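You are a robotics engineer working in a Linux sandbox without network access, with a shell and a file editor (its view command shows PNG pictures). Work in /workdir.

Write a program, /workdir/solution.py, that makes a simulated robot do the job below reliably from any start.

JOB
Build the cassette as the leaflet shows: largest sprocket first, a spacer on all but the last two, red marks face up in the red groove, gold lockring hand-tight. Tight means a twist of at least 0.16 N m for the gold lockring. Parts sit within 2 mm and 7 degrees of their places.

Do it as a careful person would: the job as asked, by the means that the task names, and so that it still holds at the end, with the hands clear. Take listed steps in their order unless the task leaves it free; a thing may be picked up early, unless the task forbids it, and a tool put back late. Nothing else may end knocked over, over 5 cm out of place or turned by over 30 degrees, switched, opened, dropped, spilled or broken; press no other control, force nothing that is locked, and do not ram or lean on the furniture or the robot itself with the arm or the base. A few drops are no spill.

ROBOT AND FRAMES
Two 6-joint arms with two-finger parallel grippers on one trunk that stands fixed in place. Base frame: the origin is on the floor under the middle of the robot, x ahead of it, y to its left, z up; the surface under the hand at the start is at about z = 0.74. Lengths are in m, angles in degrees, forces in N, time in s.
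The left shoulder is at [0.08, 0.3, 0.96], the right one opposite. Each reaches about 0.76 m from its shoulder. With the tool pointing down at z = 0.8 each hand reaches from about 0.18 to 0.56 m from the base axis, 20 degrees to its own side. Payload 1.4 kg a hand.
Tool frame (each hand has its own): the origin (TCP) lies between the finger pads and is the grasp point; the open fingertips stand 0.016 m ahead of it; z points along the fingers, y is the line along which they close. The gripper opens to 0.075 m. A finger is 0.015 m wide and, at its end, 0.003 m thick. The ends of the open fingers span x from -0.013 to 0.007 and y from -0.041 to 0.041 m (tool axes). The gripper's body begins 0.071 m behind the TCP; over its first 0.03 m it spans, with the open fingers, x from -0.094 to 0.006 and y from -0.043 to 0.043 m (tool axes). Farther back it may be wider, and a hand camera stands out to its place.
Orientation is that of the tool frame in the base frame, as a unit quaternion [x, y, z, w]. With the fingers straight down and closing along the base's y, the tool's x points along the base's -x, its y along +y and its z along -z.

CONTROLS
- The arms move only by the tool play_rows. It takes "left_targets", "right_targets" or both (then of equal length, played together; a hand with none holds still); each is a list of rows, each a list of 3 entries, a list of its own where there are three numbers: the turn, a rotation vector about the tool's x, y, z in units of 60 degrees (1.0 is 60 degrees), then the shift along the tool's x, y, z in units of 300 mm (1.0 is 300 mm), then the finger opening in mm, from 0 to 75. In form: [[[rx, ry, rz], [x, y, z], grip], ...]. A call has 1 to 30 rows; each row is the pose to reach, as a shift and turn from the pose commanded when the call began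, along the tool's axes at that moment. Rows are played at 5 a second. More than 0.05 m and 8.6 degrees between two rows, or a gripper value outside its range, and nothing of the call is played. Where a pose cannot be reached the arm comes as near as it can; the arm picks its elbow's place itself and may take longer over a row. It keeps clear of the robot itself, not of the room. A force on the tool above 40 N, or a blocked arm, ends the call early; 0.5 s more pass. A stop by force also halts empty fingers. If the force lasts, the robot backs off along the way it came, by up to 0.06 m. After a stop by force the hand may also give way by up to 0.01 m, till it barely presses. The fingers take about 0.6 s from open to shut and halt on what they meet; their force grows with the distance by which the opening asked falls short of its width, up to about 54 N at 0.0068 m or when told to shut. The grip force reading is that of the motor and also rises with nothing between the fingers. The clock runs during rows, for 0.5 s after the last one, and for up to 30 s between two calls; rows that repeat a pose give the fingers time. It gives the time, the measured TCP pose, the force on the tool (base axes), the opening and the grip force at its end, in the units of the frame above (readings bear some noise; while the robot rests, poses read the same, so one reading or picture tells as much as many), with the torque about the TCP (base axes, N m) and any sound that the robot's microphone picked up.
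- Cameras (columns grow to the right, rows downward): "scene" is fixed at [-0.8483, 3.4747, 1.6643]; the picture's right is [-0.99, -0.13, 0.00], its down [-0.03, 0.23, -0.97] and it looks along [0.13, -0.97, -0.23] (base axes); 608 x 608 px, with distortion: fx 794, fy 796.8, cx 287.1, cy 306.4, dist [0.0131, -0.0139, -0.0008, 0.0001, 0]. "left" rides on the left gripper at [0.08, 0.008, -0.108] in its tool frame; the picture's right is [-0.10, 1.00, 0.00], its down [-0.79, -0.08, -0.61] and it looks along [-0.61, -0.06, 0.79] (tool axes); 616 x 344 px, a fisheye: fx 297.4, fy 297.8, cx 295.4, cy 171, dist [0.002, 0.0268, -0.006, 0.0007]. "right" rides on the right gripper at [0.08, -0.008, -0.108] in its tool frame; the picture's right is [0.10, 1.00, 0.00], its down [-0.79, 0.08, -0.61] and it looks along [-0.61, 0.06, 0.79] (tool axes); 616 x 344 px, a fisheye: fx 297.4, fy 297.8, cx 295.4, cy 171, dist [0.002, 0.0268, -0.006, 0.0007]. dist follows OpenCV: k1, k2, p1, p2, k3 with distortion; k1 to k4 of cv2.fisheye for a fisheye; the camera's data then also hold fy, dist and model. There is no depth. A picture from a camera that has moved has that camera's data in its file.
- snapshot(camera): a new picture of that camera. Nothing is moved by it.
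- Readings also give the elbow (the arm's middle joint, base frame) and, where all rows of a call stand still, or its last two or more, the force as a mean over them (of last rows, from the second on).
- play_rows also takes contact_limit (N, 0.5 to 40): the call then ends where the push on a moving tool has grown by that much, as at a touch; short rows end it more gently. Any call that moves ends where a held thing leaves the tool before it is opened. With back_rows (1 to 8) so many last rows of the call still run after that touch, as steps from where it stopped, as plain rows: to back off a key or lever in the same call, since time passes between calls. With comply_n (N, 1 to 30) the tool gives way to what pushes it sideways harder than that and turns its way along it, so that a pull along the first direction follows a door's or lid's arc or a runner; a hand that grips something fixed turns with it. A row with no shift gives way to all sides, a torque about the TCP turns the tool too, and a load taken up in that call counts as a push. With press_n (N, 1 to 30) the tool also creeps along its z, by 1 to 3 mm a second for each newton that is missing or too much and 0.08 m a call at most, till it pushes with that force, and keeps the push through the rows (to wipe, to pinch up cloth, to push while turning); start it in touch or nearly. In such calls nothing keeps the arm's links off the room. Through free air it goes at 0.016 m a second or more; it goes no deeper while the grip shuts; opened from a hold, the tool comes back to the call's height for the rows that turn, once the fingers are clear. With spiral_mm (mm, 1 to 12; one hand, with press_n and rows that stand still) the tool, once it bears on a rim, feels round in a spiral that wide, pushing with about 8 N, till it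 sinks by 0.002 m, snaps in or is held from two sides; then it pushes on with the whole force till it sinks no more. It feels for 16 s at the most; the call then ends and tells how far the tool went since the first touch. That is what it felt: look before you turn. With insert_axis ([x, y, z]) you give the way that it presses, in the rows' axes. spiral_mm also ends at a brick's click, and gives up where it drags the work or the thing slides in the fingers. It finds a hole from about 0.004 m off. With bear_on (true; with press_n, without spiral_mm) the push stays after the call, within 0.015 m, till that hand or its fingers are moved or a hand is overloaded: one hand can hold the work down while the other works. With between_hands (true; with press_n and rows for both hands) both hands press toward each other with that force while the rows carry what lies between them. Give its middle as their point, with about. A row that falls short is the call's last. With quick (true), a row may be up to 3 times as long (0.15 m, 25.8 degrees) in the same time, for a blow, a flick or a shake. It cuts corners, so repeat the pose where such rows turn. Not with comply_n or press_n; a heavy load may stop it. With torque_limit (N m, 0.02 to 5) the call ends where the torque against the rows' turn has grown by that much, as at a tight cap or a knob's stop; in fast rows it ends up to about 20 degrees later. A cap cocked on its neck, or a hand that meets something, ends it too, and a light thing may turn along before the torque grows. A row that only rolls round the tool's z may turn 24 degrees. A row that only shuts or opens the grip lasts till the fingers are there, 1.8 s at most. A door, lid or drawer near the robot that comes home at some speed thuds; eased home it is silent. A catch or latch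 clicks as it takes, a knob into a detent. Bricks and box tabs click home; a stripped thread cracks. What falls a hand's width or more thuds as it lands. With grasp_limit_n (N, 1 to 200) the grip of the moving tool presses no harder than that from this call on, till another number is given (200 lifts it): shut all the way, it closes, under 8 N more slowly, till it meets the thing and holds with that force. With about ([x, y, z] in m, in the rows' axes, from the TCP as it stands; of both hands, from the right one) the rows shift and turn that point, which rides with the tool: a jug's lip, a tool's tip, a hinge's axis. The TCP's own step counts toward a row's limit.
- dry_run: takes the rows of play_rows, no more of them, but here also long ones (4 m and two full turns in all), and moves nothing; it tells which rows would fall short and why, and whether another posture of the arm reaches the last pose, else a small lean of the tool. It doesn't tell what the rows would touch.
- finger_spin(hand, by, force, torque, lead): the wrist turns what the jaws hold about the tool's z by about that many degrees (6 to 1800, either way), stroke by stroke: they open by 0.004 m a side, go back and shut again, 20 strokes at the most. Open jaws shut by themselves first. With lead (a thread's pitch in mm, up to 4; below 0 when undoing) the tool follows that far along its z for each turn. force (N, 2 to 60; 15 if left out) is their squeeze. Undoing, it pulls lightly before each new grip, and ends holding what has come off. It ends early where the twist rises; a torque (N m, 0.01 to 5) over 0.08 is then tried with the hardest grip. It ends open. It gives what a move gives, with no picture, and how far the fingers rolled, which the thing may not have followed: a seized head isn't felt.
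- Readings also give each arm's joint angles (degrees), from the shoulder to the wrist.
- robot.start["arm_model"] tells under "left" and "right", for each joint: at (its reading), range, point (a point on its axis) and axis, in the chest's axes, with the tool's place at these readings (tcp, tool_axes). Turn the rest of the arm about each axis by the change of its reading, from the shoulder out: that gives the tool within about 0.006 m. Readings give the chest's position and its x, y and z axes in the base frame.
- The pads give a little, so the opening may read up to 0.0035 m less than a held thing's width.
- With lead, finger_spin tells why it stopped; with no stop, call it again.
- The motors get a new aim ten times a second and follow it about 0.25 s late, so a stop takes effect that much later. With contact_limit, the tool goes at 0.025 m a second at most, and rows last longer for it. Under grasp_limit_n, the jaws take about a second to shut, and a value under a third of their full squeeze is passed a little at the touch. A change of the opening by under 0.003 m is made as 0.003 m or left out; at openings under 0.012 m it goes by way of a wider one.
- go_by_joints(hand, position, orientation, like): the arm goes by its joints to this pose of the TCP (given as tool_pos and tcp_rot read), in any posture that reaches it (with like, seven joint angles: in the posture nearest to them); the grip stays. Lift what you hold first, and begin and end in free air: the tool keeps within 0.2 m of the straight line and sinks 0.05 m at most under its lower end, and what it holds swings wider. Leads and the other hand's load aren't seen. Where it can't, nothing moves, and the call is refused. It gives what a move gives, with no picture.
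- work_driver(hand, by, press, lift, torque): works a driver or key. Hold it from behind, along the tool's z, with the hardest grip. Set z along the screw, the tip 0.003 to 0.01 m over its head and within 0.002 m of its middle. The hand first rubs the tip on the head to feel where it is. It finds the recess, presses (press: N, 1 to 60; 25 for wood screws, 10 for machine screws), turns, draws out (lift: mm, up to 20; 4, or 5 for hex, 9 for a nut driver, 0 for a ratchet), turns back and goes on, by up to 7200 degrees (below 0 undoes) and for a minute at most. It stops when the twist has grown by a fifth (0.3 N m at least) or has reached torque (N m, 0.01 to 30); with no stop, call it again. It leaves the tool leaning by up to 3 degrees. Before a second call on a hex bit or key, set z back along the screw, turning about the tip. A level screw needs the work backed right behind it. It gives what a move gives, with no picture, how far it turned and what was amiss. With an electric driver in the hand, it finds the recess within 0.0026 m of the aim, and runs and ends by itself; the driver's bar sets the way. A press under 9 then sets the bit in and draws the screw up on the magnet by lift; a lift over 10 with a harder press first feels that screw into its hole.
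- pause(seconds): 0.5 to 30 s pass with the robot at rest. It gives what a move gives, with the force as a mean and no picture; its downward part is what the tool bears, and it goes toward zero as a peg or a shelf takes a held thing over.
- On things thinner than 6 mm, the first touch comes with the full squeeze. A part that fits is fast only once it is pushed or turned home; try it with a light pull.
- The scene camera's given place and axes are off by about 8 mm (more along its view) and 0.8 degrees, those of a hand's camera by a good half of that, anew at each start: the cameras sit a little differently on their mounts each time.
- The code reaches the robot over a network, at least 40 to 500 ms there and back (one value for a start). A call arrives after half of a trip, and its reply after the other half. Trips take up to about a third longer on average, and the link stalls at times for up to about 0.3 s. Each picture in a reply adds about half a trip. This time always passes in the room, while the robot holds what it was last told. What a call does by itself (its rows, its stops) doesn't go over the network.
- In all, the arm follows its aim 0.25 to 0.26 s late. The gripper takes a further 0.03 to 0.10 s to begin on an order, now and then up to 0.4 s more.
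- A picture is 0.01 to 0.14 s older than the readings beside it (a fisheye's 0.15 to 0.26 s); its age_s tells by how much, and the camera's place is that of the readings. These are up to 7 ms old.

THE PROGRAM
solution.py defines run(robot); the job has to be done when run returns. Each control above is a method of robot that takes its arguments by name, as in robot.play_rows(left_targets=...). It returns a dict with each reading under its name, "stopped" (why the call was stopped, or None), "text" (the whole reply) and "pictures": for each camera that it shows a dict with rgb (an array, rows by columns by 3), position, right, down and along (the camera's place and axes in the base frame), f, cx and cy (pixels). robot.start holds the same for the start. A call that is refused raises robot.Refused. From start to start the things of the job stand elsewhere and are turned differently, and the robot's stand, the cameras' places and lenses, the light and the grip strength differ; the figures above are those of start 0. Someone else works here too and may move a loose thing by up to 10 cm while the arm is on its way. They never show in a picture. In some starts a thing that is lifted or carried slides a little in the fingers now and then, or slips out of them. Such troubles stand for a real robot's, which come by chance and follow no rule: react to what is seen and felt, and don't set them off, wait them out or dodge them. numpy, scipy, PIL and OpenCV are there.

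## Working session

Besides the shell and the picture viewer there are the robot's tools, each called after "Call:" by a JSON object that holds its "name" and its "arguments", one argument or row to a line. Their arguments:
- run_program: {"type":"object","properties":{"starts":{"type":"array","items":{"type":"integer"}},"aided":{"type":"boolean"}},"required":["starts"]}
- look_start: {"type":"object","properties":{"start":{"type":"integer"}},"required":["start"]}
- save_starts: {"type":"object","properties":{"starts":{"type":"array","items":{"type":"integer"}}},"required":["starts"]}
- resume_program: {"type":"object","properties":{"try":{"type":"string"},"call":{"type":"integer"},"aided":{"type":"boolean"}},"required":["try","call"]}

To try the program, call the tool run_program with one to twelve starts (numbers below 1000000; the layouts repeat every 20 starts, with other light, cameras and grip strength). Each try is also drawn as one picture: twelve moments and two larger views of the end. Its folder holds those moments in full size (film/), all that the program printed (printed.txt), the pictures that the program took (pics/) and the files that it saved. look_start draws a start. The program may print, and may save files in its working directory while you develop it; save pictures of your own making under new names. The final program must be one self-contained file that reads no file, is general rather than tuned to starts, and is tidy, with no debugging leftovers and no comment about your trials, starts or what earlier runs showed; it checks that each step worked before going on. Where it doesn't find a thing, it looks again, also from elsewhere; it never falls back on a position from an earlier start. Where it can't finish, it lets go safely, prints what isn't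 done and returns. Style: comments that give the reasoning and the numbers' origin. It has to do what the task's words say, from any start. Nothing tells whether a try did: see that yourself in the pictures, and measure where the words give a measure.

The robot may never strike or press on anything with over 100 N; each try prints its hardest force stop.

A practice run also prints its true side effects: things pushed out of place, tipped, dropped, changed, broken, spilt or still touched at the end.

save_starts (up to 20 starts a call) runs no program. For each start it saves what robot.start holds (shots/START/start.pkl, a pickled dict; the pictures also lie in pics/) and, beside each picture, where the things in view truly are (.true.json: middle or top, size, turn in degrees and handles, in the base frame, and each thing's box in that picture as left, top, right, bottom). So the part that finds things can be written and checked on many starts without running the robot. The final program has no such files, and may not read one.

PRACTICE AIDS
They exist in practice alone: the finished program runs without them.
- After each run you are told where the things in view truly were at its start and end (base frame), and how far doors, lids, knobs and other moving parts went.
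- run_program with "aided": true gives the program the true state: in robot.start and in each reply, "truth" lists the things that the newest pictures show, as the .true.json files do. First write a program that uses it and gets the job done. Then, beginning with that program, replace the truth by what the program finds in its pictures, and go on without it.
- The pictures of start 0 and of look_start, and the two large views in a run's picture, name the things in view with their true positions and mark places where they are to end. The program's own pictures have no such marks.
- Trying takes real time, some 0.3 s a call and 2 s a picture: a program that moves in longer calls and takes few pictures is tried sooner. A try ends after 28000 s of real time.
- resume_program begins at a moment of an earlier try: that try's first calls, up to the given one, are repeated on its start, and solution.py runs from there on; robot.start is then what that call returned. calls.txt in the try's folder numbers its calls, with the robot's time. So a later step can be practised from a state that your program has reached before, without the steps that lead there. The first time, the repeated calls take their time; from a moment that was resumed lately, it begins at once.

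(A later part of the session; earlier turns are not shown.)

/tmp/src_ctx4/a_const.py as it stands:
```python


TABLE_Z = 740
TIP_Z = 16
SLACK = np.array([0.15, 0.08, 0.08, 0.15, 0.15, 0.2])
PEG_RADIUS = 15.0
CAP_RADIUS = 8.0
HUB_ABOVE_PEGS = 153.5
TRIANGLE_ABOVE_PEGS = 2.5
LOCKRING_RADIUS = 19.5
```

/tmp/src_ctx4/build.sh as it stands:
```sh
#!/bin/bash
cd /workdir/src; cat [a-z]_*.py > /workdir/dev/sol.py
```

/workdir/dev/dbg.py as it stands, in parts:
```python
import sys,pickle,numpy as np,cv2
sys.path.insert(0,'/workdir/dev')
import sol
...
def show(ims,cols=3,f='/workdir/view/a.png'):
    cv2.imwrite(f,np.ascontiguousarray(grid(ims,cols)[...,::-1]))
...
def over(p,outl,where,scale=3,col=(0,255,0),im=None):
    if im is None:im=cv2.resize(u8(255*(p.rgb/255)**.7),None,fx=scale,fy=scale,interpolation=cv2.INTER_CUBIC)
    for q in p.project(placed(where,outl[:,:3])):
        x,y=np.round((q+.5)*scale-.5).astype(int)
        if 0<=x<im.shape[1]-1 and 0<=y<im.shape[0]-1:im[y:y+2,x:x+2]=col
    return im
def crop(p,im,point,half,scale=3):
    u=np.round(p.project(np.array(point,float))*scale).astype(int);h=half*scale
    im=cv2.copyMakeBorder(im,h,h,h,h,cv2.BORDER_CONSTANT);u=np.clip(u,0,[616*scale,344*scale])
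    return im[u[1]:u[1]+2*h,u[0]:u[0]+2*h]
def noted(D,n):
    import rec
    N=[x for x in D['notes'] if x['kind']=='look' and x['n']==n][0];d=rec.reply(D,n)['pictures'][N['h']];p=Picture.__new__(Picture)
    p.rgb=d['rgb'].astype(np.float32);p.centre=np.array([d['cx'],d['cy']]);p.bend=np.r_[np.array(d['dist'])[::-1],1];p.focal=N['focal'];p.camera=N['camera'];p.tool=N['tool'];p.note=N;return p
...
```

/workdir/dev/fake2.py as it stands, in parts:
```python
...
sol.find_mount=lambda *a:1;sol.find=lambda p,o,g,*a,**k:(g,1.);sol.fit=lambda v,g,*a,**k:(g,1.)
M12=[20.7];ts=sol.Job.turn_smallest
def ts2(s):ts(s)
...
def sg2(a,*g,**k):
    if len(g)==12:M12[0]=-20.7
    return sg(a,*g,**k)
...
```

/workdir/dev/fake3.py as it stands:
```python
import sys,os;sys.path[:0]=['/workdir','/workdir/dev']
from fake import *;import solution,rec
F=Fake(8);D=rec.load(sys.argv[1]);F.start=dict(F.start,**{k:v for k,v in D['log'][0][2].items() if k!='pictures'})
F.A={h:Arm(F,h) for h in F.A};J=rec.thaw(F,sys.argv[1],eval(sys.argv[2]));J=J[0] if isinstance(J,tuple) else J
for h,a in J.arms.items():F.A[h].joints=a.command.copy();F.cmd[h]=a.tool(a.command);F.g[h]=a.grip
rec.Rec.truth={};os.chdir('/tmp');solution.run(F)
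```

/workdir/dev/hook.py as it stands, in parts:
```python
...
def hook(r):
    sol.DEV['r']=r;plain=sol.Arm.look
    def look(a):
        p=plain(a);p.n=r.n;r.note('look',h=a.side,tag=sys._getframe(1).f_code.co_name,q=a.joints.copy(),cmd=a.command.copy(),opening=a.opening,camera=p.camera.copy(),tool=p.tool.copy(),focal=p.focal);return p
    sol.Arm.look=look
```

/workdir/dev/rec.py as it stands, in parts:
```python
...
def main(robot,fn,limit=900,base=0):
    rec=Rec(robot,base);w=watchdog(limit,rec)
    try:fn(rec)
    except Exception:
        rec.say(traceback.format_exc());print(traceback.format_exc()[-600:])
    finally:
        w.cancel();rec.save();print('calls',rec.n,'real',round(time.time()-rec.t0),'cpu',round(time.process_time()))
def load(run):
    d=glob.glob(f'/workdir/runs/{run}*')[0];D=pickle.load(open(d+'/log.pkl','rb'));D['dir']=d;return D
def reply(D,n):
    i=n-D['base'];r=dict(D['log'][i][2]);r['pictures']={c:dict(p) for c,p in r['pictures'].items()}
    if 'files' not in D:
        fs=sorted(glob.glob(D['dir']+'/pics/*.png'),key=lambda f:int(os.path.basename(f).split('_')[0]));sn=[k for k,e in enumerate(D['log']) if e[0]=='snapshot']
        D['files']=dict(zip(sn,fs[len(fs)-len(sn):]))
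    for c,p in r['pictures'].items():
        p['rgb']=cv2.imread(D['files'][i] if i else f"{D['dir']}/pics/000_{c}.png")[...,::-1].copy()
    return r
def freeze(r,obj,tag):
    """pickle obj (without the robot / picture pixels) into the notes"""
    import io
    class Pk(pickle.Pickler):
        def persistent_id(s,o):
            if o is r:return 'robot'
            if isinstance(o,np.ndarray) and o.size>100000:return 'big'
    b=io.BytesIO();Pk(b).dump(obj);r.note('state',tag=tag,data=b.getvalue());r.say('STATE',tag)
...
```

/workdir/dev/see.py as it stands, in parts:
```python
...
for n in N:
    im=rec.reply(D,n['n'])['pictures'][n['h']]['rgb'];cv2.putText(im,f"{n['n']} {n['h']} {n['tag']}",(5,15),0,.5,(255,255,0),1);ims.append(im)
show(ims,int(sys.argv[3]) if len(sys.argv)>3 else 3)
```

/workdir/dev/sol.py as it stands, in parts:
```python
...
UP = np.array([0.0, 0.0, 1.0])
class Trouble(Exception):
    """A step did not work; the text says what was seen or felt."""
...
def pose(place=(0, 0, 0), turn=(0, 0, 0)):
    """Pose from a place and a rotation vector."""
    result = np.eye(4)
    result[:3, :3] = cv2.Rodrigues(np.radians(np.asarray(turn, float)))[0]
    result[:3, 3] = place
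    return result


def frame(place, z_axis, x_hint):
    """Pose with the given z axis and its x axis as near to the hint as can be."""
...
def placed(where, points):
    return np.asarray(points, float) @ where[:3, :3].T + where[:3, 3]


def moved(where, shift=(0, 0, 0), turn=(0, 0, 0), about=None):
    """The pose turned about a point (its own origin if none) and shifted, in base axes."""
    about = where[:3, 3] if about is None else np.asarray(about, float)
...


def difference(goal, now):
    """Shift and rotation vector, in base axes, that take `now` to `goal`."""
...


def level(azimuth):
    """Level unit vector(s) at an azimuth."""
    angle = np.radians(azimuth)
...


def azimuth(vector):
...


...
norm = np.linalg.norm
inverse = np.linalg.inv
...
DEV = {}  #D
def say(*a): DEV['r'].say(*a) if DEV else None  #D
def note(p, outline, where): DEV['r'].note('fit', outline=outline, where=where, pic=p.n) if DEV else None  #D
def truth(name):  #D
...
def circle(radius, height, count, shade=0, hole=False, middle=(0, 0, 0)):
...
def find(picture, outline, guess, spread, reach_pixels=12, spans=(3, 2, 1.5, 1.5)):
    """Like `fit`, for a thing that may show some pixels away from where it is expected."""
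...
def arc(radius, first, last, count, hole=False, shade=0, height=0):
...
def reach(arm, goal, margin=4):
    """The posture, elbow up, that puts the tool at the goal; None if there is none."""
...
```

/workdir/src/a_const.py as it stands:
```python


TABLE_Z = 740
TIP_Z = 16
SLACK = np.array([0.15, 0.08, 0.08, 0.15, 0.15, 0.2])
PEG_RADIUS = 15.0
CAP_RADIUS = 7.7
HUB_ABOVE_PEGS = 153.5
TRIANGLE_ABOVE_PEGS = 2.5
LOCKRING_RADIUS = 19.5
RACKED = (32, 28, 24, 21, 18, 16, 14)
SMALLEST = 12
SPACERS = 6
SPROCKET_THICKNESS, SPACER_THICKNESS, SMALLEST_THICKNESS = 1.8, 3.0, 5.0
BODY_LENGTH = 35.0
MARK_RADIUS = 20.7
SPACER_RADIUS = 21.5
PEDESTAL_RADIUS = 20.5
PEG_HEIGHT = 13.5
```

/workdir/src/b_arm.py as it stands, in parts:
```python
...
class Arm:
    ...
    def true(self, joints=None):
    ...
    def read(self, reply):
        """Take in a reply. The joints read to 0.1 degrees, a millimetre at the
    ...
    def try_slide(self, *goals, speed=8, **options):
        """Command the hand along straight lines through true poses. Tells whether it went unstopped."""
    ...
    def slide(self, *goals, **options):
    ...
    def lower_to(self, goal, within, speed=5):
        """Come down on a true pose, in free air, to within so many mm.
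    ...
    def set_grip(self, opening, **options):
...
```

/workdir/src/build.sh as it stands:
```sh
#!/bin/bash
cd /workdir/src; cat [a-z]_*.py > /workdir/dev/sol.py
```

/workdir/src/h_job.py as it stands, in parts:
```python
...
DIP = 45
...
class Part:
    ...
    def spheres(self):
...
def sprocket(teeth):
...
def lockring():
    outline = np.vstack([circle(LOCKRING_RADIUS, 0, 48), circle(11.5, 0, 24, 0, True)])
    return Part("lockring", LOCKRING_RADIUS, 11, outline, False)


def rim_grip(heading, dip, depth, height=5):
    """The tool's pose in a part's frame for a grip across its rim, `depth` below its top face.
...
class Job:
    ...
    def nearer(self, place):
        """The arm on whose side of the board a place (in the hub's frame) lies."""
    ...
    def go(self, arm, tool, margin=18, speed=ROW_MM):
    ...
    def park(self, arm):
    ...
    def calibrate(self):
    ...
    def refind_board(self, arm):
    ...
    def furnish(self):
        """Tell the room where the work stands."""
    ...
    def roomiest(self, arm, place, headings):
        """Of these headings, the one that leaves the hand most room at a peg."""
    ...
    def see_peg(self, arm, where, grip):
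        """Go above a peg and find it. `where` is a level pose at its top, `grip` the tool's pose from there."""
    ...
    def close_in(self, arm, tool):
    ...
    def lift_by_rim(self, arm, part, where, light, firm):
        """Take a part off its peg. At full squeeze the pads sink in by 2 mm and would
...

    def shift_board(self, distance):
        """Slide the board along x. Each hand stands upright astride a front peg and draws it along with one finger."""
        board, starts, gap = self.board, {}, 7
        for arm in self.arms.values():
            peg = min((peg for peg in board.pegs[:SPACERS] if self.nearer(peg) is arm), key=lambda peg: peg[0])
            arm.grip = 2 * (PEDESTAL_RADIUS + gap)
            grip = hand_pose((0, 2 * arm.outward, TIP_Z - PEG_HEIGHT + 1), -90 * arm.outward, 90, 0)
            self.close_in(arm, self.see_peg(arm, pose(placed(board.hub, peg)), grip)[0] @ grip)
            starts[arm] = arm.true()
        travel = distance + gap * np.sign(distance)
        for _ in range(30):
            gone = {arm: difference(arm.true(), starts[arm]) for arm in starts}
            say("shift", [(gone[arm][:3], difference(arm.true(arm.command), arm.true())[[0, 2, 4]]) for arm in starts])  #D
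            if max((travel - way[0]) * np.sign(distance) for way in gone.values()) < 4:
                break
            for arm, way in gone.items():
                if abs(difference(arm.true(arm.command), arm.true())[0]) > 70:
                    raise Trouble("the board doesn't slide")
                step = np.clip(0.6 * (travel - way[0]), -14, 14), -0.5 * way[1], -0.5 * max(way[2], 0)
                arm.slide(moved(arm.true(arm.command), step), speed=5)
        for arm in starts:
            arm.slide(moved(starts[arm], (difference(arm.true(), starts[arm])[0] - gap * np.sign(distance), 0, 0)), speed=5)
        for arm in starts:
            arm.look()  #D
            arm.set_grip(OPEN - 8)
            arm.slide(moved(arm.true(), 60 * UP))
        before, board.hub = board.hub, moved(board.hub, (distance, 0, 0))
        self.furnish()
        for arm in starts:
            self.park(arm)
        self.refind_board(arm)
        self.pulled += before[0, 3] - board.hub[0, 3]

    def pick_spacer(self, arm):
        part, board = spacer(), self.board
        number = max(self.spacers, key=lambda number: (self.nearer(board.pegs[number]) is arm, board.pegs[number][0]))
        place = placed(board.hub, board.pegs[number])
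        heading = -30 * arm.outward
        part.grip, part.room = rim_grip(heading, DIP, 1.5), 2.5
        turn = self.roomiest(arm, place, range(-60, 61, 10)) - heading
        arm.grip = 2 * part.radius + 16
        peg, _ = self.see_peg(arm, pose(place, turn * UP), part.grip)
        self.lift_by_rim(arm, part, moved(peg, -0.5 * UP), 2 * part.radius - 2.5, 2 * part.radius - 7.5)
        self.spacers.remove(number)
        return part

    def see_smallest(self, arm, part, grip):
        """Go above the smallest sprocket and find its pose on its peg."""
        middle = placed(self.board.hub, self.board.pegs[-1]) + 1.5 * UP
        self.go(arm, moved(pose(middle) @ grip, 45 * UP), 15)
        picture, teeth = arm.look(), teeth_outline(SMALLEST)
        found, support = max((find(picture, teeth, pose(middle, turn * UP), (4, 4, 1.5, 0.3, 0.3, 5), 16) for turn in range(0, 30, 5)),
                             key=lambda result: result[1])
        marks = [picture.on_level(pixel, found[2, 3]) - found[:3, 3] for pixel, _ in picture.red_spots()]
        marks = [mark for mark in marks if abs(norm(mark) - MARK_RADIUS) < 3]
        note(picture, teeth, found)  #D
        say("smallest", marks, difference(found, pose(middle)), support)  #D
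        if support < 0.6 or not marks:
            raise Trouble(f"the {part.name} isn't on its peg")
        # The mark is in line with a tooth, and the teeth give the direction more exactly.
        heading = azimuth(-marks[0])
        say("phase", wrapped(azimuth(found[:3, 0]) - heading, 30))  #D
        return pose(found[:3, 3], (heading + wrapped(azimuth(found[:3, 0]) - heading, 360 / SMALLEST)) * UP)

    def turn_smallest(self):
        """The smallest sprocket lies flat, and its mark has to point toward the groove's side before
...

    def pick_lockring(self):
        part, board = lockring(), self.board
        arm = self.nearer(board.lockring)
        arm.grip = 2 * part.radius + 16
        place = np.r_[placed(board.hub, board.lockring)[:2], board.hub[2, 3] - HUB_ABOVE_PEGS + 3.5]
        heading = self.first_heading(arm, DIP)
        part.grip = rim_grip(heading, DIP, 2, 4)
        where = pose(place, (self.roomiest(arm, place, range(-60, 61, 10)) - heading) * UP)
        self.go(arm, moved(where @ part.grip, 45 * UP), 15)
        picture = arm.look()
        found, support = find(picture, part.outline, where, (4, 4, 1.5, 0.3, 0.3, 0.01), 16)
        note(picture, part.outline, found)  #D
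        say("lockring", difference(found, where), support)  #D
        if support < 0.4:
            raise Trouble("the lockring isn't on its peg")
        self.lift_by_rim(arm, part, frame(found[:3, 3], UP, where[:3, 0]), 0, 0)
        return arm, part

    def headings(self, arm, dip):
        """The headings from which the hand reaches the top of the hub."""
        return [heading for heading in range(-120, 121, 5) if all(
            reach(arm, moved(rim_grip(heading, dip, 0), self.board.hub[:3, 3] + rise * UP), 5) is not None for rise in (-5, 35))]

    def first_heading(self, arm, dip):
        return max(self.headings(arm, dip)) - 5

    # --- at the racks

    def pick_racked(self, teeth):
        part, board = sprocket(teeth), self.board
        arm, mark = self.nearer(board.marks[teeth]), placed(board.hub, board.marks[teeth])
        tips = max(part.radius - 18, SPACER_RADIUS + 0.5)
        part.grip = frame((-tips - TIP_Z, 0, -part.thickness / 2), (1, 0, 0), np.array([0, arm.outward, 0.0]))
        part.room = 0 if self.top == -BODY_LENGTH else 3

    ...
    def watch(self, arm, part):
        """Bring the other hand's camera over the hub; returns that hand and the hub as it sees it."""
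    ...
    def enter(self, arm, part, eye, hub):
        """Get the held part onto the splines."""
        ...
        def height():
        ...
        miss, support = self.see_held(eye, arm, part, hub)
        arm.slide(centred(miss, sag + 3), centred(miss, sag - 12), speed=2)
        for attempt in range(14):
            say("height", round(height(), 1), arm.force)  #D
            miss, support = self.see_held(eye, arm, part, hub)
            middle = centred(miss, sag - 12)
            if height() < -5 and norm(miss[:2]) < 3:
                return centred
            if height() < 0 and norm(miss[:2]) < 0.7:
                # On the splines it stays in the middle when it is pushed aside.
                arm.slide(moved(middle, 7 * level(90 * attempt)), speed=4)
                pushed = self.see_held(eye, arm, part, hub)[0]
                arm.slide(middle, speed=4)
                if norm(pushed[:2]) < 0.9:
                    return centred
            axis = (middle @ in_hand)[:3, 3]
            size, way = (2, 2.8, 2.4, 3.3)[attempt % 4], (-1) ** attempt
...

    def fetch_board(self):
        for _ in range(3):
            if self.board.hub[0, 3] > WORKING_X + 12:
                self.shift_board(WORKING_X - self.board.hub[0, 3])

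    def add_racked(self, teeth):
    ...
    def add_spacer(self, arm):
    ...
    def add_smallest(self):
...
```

Call:
{"name": "resume_program", "arguments": {
  "try": "020_start28",
  "call": 83,
  "aided": true
}}

```text
start 28: the program ran to its end; ended at 633 s after 152 calls; force stops 0; side effects: none; picture: runs/021_start28/film.png
truly, at the start (base frame, m): thirty-two-tooth sprocket middle [0.536, 0.265, 0.822], turned -90.0 degrees; cassette spacer middle [0.346, 0.142, 0.763], turned -90.0 degrees; twenty-eight-tooth sprocket middle [0.516, -0.225, 0.814], turned -90.0 degrees; cassette spacer middle [0.421, 0.142, 0.763], turned -90.0 degrees; twenty-four-tooth sprocket middle [0.466, 0.265, 0.806], turned -90.0 degrees; cassette spacer middle [0.496, 0.142, 0.763], turned -90.0 degrees; twenty-one-tooth sprocket middle [0.436, -0.225, 0.8], turned -90.0 degrees; cassette spacer middle [0.346, -0.102, 0.763], turned -90.0 degrees; eighteen-tooth sprocket middle [0.401, 0.264, 0.795], turned -90.0 degrees; cassette spacer middle [0.421, -0.102, 0.763], turned -90.0 degrees; sixteen-tooth sprocket middle [0.361, -0.227, 0.791], turned -90.0 degrees; cassette spacer middle [0.496, -0.102, 0.763], turned -90.0 degrees; fourteen-tooth sprocket middle [0.341, 0.263, 0.787], turned -90.0 degrees; twelve-tooth sprocket middle [0.356, 0.062, 0.764], turned -90.0 degrees; gold lockring middle [0.356, -0.022, 0.764], turned -90.0 degrees; red t-shirt middle [0.458, -0.526, 0.77], its own corners (two of the hem, then the upper outer ends) [[0.551, -0.453, 0.743], [0.414, -0.489, 0.742], [0.418, -0.509, 0.754], [0.541, -0.537, 0.741]], the middle of its top edge [0.398, -0.561, 0.745], 19% lying open
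truly, at the end (base frame, m): thirty-two-tooth sprocket middle [0.536, 0.265, 0.822], turned -90.0 degrees; cassette spacer middle [0.346, 0.142, 0.763], turned -90.0 degrees; twenty-eight-tooth sprocket middle [0.516, -0.225, 0.814], turned -90.0 degrees; cassette spacer middle [0.421, 0.142, 0.763], turned -90.0 degrees; twenty-four-tooth sprocket middle [0.466, 0.265, 0.806], turned -90.0 degrees; cassette spacer middle [0.496, 0.142, 0.763], turned -90.0 degrees; twenty-one-tooth sprocket middle [0.436, -0.225, 0.8], turned -90.0 degrees; cassette spacer middle [0.346, -0.102, 0.763], turned -90.0 degrees; eighteen-tooth sprocket middle [0.401, 0.264, 0.795], turned -90.0 degrees; cassette spacer middle [0.421, -0.102, 0.763], turned -90.0 degrees; sixteen-tooth sprocket middle [0.361, -0.226, 0.791], turned -90.0 degrees; cassette spacer middle [0.496, -0.102, 0.763], turned -90.0 degrees; fourteen-tooth sprocket middle [0.341, 0.264, 0.787], turned -90.0 degrees; twelve-tooth sprocket middle [0.356, 0.062, 0.764], turned -90.0 degrees; gold lockring middle [0.501, 0.021, 0.92], turned 101.0 degrees; hub stand middle [0.501, 0.021, 0.835], turned -90.0 degrees
calls 235 real 696 cpu 4
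```

```bash
cd /workdir; grep '^\[' runs/021_start28/log.txt | cut -c1-200 | sed 's/  */ /g'; python - <<'E'
import sys;sys.path.insert(0,'/workdir/dev')
from dbg import *;import rec
D=rec.load('021_start28');N=[n for n in D['notes'] if n['kind']=='look'];ims=[]
for n in N[:4]+N[7:40:6]:
    im=rec.reply(D,n['n'])['pictures'][n['h']]['rgb'];im=cv2.resize(im[50:200,220:400],None,fx=2,fy=2,interpolation=cv2.INTER_CUBIC);cv2.putText(im,f"{n['n']}",(5,15),0,.5,(255,255,0),1);ims.append(im)
show(ims,5)
E
```

```text
[84] ranges -25 95 -35 105 [-1.35 3.17 7.34]
[87] first True open 35.0 F [-1.2 -1.7 0.3] T [-0.05 0.12 -0.03] lag [-0.11 4.8 -6.53 0.51 0.23 -0.11] h -20 [0.501, 0.02, 0.924] -131.0 0 
[89] released open 60.0 F [-0.5 -0.9 0.6] T [-0.02 0.02 0.05] lag [-0.86 3.92 -6.78 0.17 0.48 0.03] h -20 [0.501, 0.02, 0.924] -131.0 0 
[93] gripped open 35.0 F [ 0. -0.2 0.9] T [-0.02 -0.01 -0.03] lag [ 1. -1.73 -4.72 -0.41 0.36 -0.22] h 102 [0.501, 0.02, 0.924] -139.0 0 
[96] stroke 0 True open 35.0 F [ 0.4 -1.1 2.3] T [-0.04 0.03 0.03] lag [ -3.02 6.68 -10.88 1.02 1.01 0.6 ] h -33 [0.501, 0.02, 0.923] 86.0 0 
[101] gripped open 35.2 F [1.2 0.4 1.5] T [-0.14 0.11 -0.06] lag [ 0.33 -0.61 -2.09 -0.3 0.14 0.15] h 102 [0.501, 0.02, 0.923] 79.0 0 
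[104] stroke 1 True open 35.2 F [-1.8 -4. 1.4] T [0.14 0. 0. ] lag [-1.27 6.54 -8.04 0.71 0.67 0.73] h -33 [0.501, 0.02, 0.923] -54.0 0 
[109] gripped open 35.2 F [-1.6 -0.1 0.6] T [ 0.02 0.01 -0.04] lag [ 0.56 -0.97 -1.49 0.15 0.05 -0.2 ] h 102 [0.501, 0.02, 0.923] -54.0 0 
[112] stroke 2 True open 35.2 F [-2.3 -7.6 0. ] T [ 0.11 -0.09 0.03] lag [-1.57 6.6 -7.33 0.64 0.67 0.55] h -33 [0.501, 0.02, 0.922] 171.0 0 
[117] gripped open 35.0 F [ 0.6 -0.6 1.7] T [-0.07 -0.04 -0.08] lag [ 0.27 -1.04 -2.55 0. 0.16 -0.14] h 102 [0.501, 0.02, 0.922] 171.0 0 
[120] stroke 3 True open 35.0 F [-0.8 -2.7 1.7] T [0.01 0. 0.03] lag [-1.81 6.33 -8.82 0.79 0.76 0.71] h -33 [0.501, 0.02, 0.922] 36.0 0 
[125] gripped open 35.0 F [-1. 0.7 0.1] T [-0.01 -0.02 0.03] lag [ 0.25 -0.62 -1.18 -0.03 0.3 0.1 ] h 102 [0.501, 0.02, 0.922] 37.0 0 
[128] stroke 4 True open 35.0 F [-0.3 -2.6 -0.1] T [-0.01 -0.03 0. ] lag [-1.69 6.32 -7.45 0.76 0.48 0.75] h -33 [0.501, 0.02, 0.922] -98.0 0 
[133] gripped open 35.0 F [1.1 1.4 0.7] T [-0.03 -0.01 -0.04] lag [ 0.12 -0.52 -0.89 0.14 0.15 -0.14] h 102 [0.501, 0.02, 0.922] -99.0 0 
[136] stroke 5 True open 35.0 F [-0.7 -2.6 0.5] T [-0.02 0.01 0.03] lag [-1.33 6.18 -6.84 0.83 0.46 0.6 ] h -33 [0.501, 0.02, 0.921] 127.0 0 
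[141] gripped open 35.0 F [1. 0.4 1.7] T [-0.03 0.03 0.02] lag [ 0.3 -0.94 -2.1 0.01 0.39 -0.12] h 102 [0.501, 0.02, 0.921] 127.0 0 
[144] stroke 6 True open 35.0 F [-1.8 -2.3 0.9] T [-0.01 0. 0.04] lag [-1.31 6.3 -8.12 0.96 0.68 0.5 ] h -33 [0.501, 0.02, 0.921] -8.0 0 
[149] gripped open 35.0 F [-1. 0.5 0.4] T [0.01 0.02 0.04] lag [ 0.44 -0.74 -1.23 0.16 0.3 -0.08] h 102 [0.501, 0.02, 0.921] -8.0 0 
[152] stroke 7 True open 35.0 F [-0.4 -2. 1.6] T [-0.03 -0.01 0.02] lag [-1.38 6.1 -7.21 0.84 0.45 0.35] h -33 [0.501, 0.02, 0.921] -142.0 0 
[157] gripped open 0.0 F [-0.8 0.9 0.4] T [ 0. 0. -0.01] lag [ 0. -1.08 -3.47 -0.38 0.63 -0.1 ] h 102 [0.501, 0.02, 0.921] -141.0 0 
[160] stroke 8 True open 0.0 F [-0.5 -0.9 0.6] T [0.01 0.04 0.03] lag [-1.72 1.6 -5.66 0.06 0.56 0.03] h -32 [0.501, 0.02, 0.921] -141.0 0 
[165] gripped open 0.0 F [0.2 0.4 0.5] T [ 0. -0.01 -0.03] lag [ 0.5 -1.4 -0.46 -0.18 0.01 -0.12] h 102 [0.501, 0.02, 0.921] -116.0 0 
[168] stroke 9 True open 0.0 F [-0.1 -1.5 1.1] T [-0.01 0.02 0.01] lag [-1.58 1.62 -5.17 -0.09 0.41 0.13] h -32 [0.501, 0.02, 0.921] -116.0 0 
[173] gripped open 0.0 F [ 0.3 0.1 -0.6] T [0. 0.01 0.03] lag [ 1.05 -1.43 -1.82 -0.49 0.21 -0.14] h 102 [0.501, 0.02, 0.921] -122.0 0 
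[176] stroke 10 True open 0.0 F [-0.5 -3.8 1.1] T [0.04 0.02 0.04] lag [-1.25 1.55 -4.99 -0.18 0.4 0.27] h -32 [0.501, 0.02, 0.921] -122.0 0 
[181] gripped open 0.0 F [-2.1 -0.7 -0.1] T [0.03 0.01 0.01] lag [ 1.04 -1.53 -2.96 -0.34 0.22 -0.2 ] h 102 [0.501, 0.02, 0.921] -124.0 0 
[184] stroke 11 True open 0.0 F [ 0.6 -1.7 1.5] T [ 0.01 -0.02 0.05] lag [-1.77 1.26 -5.47 -0.37 0.66 0.31] h -32 [0.501, 0.02, 0.921] -124.0 0 
[189] gripped open 0.0 F [0.4 0.2 0.2] T [0.03 0. 0.01] lag [ 1.15 -1.21 -1.02 -0.45 -0.02 -0.25] h 102 [0.501, 0.021, 0.921] -124.0 0 
[192] stroke 12 True open 0.0 F [ 0.7 -0.7 0.5] T [ 0.05 0.02 -0.01] lag [-1.74 1.56 -5.65 -0.31 0.74 0.05] h -32 [0.501, 0.021, 0.921] -125.0 0 
[197] gripped open 0.0 F [-1.3 -0.1 0.2] T [ 0.04 0. -0.03] lag [ 1.66 -1.54 -3.61 -0.83 0.13 -0.32] h 102 [0.501, 0.021, 0.921] -126.0 0 
[200] stroke 13 True open 0.0 F [ 0. -2.3 0.5] T [0.02 0.03 0.01] lag [-1.74 0.81 -5.56 -0.19 0.7 0.18] h -32 [0.501, 0.021, 0.921] -126.0 0 
[205] gripped open 38.0 F [-1.6 0.4 0.1] T [ 0.01 -0.05 0. ] lag [-0.05 -1.11 0.29 0.24 0.34 -0.12] h 102 [0.501, 0.021, 0.921] -124.0 0 
[208] stroke 14 True open 38.0 F [-0.6 -3.7 -0.3] T [-0.01 0. 0.05] lag [-1.62 5.62 -5.83 0.64 0.47 0.68] h -33 [0.501, 0.021, 0.92] 101.0 0 
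[213] gripped open 0.0 F [-1. 0.1 -0.1] T [0.02 0.02 0.01] lag [ 0.9 -1.72 -3.09 -0.4 0.26 -0.37] h 102 [0.501, 0.021, 0.92] 102.0 0 
[216] stroke 15 True open 0.0 F [-0.4 -1.8 0.3] T [-0.01 0.03 0.01] lag [-2.08 0.93 -4.95 -0.39 0.51 0.12] h -32 [0.501, 0.021, 0.92] 102.0 0 
[221] gripped open 0.0 F [ 0. 0.3 -1.2] T [0.03 0. 0.01] lag [ 0.79 -2.38 -4.19 -0.76 0.43 -0.23] h 102 [0.501, 0.021, 0.92] 104.0 0 
[224] stroke 16 True open 0.0 F [-0.2 -2. 0.5] T [0.04 0.06 0.01] lag [-1.77 0.69 -5.18 -0.4 0.53 0.33] h -32 [0.501, 0.021, 0.92] 103.0 0 
[229] gripped open 0.0 F [-1.5 0.2 -0.4] T [ 0.03 -0.04 0. ] lag [ 0.93 -1.73 -1.93 -0.27 0.21 -0.2 ] h 102 [0.501, 0.021, 0.92] 102.0 0 
[232] stroke 17 True open 0.0 F [-0.4 -1.5 0.4] T [0. 0.03 0.01] lag [-1.32 1.39 -5. -0.02 0.37 0.38] h -32 [0.501, 0.021, 0.92] 102.0 0 
[233] STATE tight
[235] end open 60.2 F [0.6 0.4 0.3] T [0.01 0.04 0.01] lag [ 0.11 0.03 0.37 0.02 -0.19 0.33] h -32 [0.501, 0.021, 0.92] 101.0 0 
```

View /workdir/view/a.png

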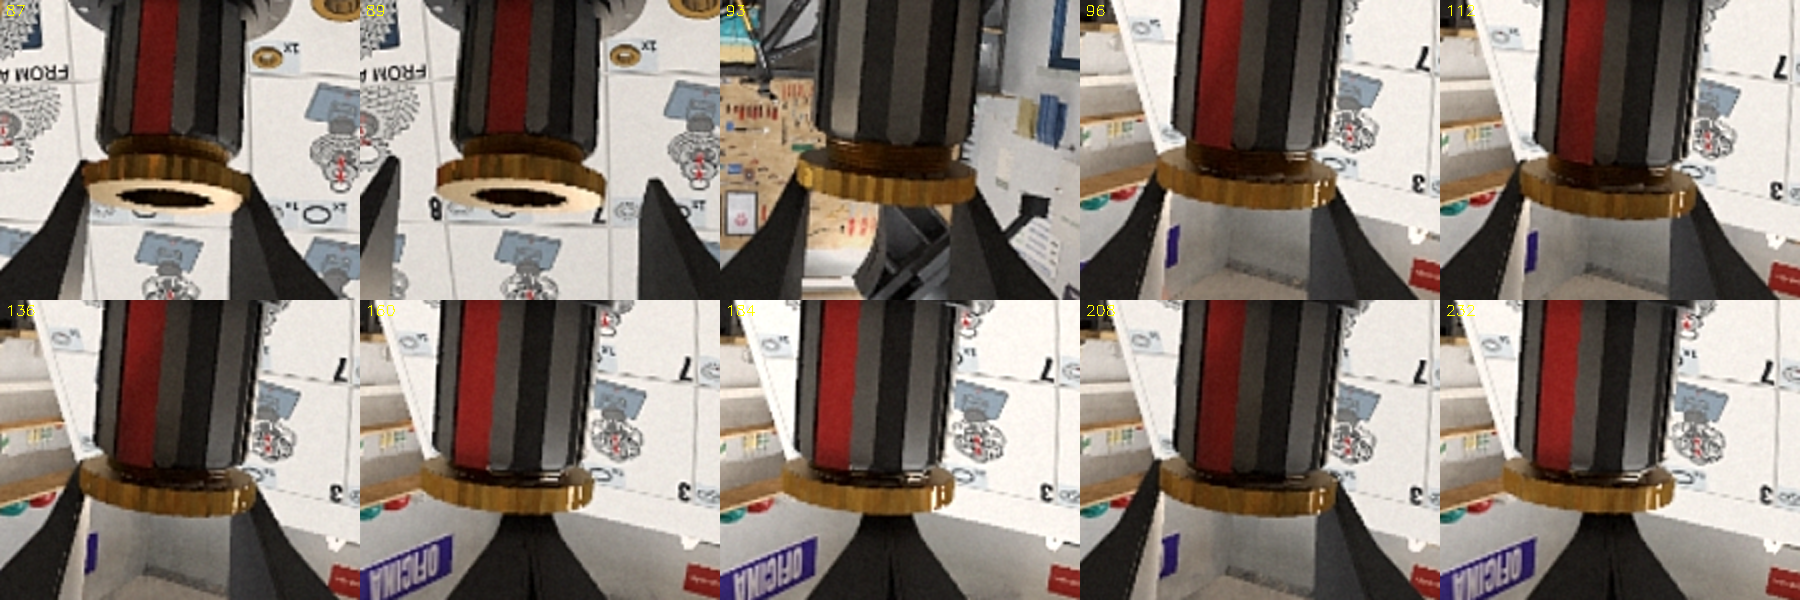

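```bash
cd /workdir
python - <<'E'
p='src/h_job.py';s=open(p).read()
a=s.index('    def shift_board(');b=s.index('    def pick_spacer(')
s=s[:a]+'''    def shift_board(self, distance):
        """Slide the board along x with both hands, each holding a middle peg by its foot."""
        board, starts = self.board, {}
        for arm in self.arms.values():
            row = sorted((peg for peg in board.pegs[:SPACERS] if self.nearer(peg) is arm), key=lambda peg: peg[0])
            place = placed(board.hub, row[1])
            arm.grip = 2 * SPACER_RADIUS + 16
            grip = rim_grip(self.roomiest(arm, place, range(-30, 31, 10)), DIP, PEG_HEIGHT - 5, 4.5)
            self.close_in(arm, self.see_peg(arm, pose(place), grip)[0] @ grip)
            arm.set_grip(0)
            say("holds", arm.opening, arm.squeeze)  #D
            if arm.opening < SPACER_RADIUS:
                raise Trouble("the board's peg isn't in the fingers")
            starts[arm] = arm.true()
            # Bearing down keeps the peg's spacer from climbing off it.
            arm.slide(moved(starts[arm], -14 * UP))
        for _ in range(30):
            gone = {arm: difference(arm.true(), starts[arm]) for arm in starts}
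            say("shift", [(gone[arm][:3], difference(arm.true(arm.command), arm.true())[[0, 2, 4]], arm.force, arm.opening) for arm in starts])  #D
            if max((distance - way[0]) * np.sign(distance) for way in gone.values()) < 4:
                break
            for arm, way in gone.items():
                if abs(difference(arm.true(arm.command), arm.true())[0]) > 70 or way[2] > 5:
                    raise Trouble("the board doesn't slide")
                arm.slide(moved(arm.true(arm.command), (np.clip(0.6 * (distance - way[0]), -14, 14), 0, 0)), speed=5)
        for arm in starts:
            arm.slide(moved(starts[arm], difference(arm.true(), starts[arm])[:3] * (1, 1, 0)), speed=5)
        for arm in starts:
            arm.look()  #D
            arm.set_grip(2 * SPACER_RADIUS + 16)
            arm.slide(moved(arm.true(), 60 * UP))
        before, board.hub = board.hub, moved(board.hub, (distance, 0, 0))
        self.furnish()
        for arm in starts:
            self.park(arm)
        self.refind_board(arm)
        self.pulled += before[0, 3] - board.hub[0, 3]

'''+s[b:]
s=s.replace('2 * part.radius - 2.5, 2 * part.radius - 7.5)','38, 33)')
s=s.replace('if abs(norm(mark) - MARK_RADIUS) < 3]','if abs(norm(mark) - SMALLEST_MARK_RADIUS) < 3]')
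s=s.replace('circle(11.5, 0, 24, 0, True)])','circle(11, 0, 24, 1, True)])').replace('LOCKRING_RADIUS, 11, outline','LOCKRING_RADIUS, 12, outline')
a=s.index('    def pick_lockring(');b=s.index('    # --- at the racks')
s=s[:a]+'''    def headings(self, arm):
        """The first and the last heading, going clockwise, from which the hand reaches the top of the hub."""
        good = [heading for heading in range(-120, 121, 5) if all(
            reach(arm, moved(rim_grip(heading, DIP, 0), self.board.hub[:3, 3] + rise * UP), 6) is not None for rise in (-10, 35))]
        return max(good), min(good)

    def pick_lockring(self):
        part, board = lockring(), self.board
        arm = self.nearer(board.lockring)
        arm.grip = 2 * part.radius + 16
        place = np.r_[placed(board.hub, board.lockring)[:2], board.hub[2, 3] - HUB_ABOVE_PEGS + 4.5]
        heading = self.headings(arm)[0] - 5
        part.grip = rim_grip(heading, DIP, 2.5, 4.5)
        where = pose(place, (self.roomiest(arm, place, range(-60, 61, 10)) - heading) * UP)
        self.go(arm, moved(where @ part.grip, 45 * UP), 15)
        picture = arm.look()
        # From aslant the flange's lower edge shows too, and would be taken for the upper one.
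        outline = np.vstack([part.outline, arc(part.radius, heading + 110, heading + 250, 16, height=-FLANGE)])
        found, support = find(picture, outline, where, (4, 4, 1, 0.3, 0.3, 0.01), 22)
        note(picture, outline, found)  #D
        say("lockring", difference(found, where), support)  #D
        if support < 0.4:
            raise Trouble("the lockring isn't on its peg")
        self.lift_by_rim(arm, part, frame(found[:3, 3], UP, where[:3, 0]), 0, 0)
        return arm, part

'''+s[b:]
s=s.replace('''            if height() < 0 and norm(miss[:2]) < 0.7:''','''            if height() < 0 + 3 * (part.name == "lockring") and norm(miss[:2]) < 0.9:''')
s=s.replace('''    def fetch_board(self):''','''    def add_lockring(self):
        arm, part = self.pick_lockring()
        self.room.load[arm.side] = part.spheres()
        eye, hub = self.watch(arm, part)
        self.enter(arm, part, eye, hub)
        self.park(eye)
        self.screw_down(arm, part)

    def screw_down(self, arm, part):
        """Turn the lockring clockwise, stroke by stroke, till it stays tight."""
        axis, flange = self.board.hub[:3, 3], arm.opening
        start = frame(arm.true()[:3, 3], *(level(azimuth(arm.true()[:3, 2])) * np.cos(np.radians(DIP)) - UP * np.sin(np.radians(DIP)), -UP))
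        sweep = azimuth(start[:3, 2]) - self.headings(arm)[1]
        turned, tight, lift = 0, 0, 0

        def round_hub(first, last, rise):
            # Once the flange is nearly down, the fingertips have to stay clear of the sprocket under it.
            rise += lift - min(turned / 360 * THREAD_PITCH, 3)
            return [moved(start, rise * UP, -angle * UP, axis) for angle in np.linspace(first, last, 10)]

        for _ in range(40):
            if abs(arm.opening - flange) < 1.5:
                before = arm.true()
                free = arm.try_slide(*round_hub(0, sweep, -5), speed=35, torque_limit=TIGHTENING_TORQUE)
                angle = -difference(arm.true(), before)[5]
                turned += angle
                tight = tight + 1 if not free and abs(arm.opening - flange) < 1.5 else 0
                say("stroke", free, round(angle), round(turned), arm.opening, arm.torque, difference(arm.true(arm.command), arm.true()))  #D
                arm.look()  #D
                say(DEV["r"].truth.get("gold lockring") if DEV and "truth" in DEV["r"].__dict__ else "")  #D
            else:
                # The fingers met each other above the flange, or met the sprocket below it.
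                lift += -1.5 if arm.opening < flange else 1.2
                say("missed", arm.opening, lift)  #D
            arm.set_grip(flange + 16)
            if tight == 3:
                self.room.load[arm.side] = None
                return arm.slide(moved(arm.true(), 40 * UP))
            arm.slide(*round_hub(azimuth(start[:3, 2]) - azimuth(arm.true()[:3, 2]), 0, 10), speed=40)
            arm.lower_to(round_hub(0, 0, 0)[0], 1.3)
            arm.set_grip(0)
            say("regrip", arm.opening, difference(arm.true(), round_hub(0, 0, 0)[0]))  #D
        raise Trouble("the lockring doesn't get tight")

    def fetch_board(self):''')
open(p,'w').write(s)
p='src/a_const.py';s=open(p).read();s+='SMALLEST_MARK_RADIUS = 18.4\nFLANGE = 6.0\nTHREAD_PITCH = 1.06\nTIGHTENING_TORQUE = 0.45\n';open(p,'w').write(s)
E
cat > solution.py <<'E'
import sys;sys.path.insert(0,'/workdir/dev')
from hook import *
def job(r):
    hook(r);J=Job(r);J.calibrate();rec.freeze(r,J,'survey')
    x,y=J.board.hub[:2,3]
    if x<530 and y>-5:return J.add_lockring()
    J.fetch_board();J.turn_smallest();rec.freeze(r,J,'ready')
    for n in RACKED[:2 if x>530 else 7]:
        a=J.add_racked(n);rec.freeze(r,J,n)
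        if n!=14:J.add_spacer(a);rec.freeze(r,J,f's{n}')
    if x<530:J.add_smallest();rec.freeze(r,J,12);J.add_lockring()
def run(robot):rec.main(robot,job,3000)
E
src/build.sh; sed -i 's/M12=\[20.7\]/M12=[18.4]/;s/M12\[0\]=-20.7/M12[0]=-18.4/' dev/fake2.py
for L in B A; do (timeout 280 python dev/fake2.py $L; tail -3 /tmp/log.txt) 2>&1 | cut -c1-200|tail -6; done
cat > /tmp/v3.py <<'E'
import sys;sys.path.insert(0,'/workdir/dev')
from dbg import *;import rec
D=rec.load('020_start28');p=noted(D,60);F={n['pic']:n for n in D['notes'] if n['kind']=='fit'};W=moved(F[60]['where'],(0.88,-2.63,1));part=lockring()
h=azimuth(placed(inverse(W),p.camera[:3,3]))
O=np.vstack([part.outline,arc(part.radius,h-70,h+70,16,height=-6)]);f,s=find(p,O,W,(4,4,1,.3,.3,.01),22);print(difference(f,W),s)
ims=[crop(p,over(p,O,f,5),f[:3,3],52,5)]
for run,n in(('020_start33',60),('020_start30',82)):
    D=rec.load(run);p=noted(D,n);F={n['pic']:n for n in D['notes'] if n['kind']=='fit'};ims.append(crop(p,over(p,sprocket(12).outline,F[n]['where'],4),F[n]['where'][:3,3],65,4))
show(ims,3)
E
python /tmp/v3.py
```

```text
sol.Trouble: the lockring doesn't get tight

calls 397 real 8 cpu 9
    raise Trouble("the lockring doesn't get tight")
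sol.Trouble: the lockring doesn't get tight

calls 209 real 8 cpu 8
[203] down -28.9 aim -25.900000000000002 [-0.7 -0.4  0.1] [-0.01 -0.01 -0.01]
[209] SEATED spacer [0. 0. 0. 0. 0. 0.] 1.0 []
[209] STATE s28
[ 1.45  3.73  2.29  0.09 -0.05  0.  ] 0.7840909090909091
```

View /workdir/view/a.png

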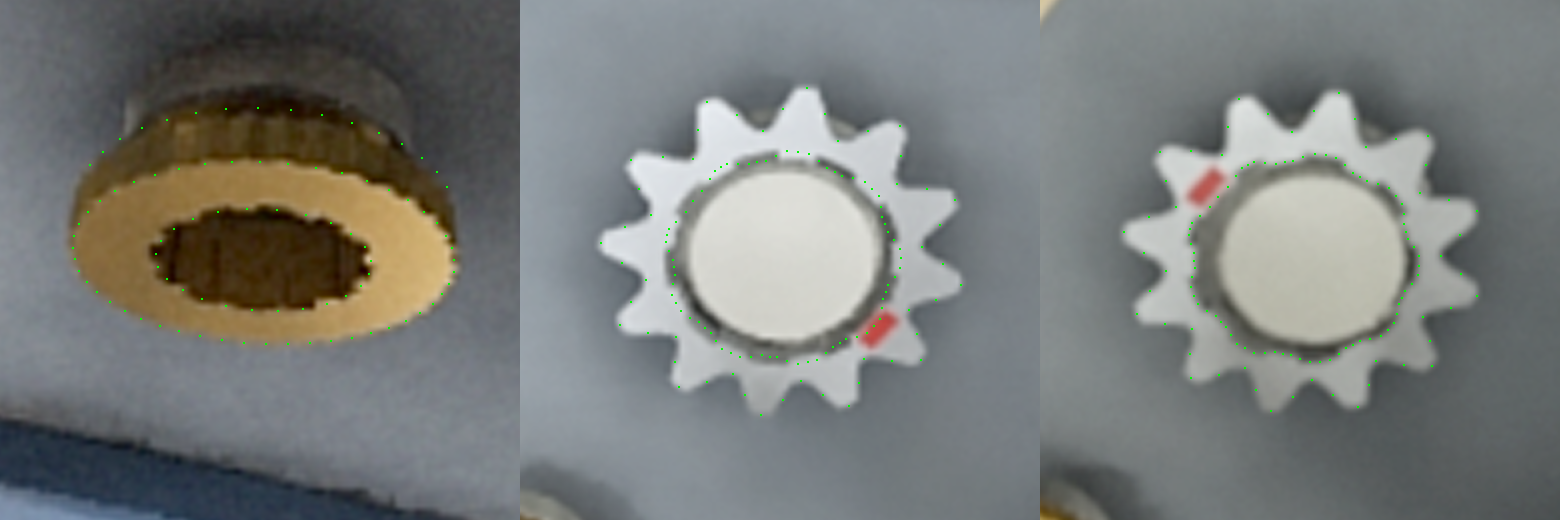

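```bash
cd /workdir; sed -i 's/^FLANGE = 6.0/FLANGE = 5.0/' src/a_const.py; src/build.sh
```

```text
(no output)
```

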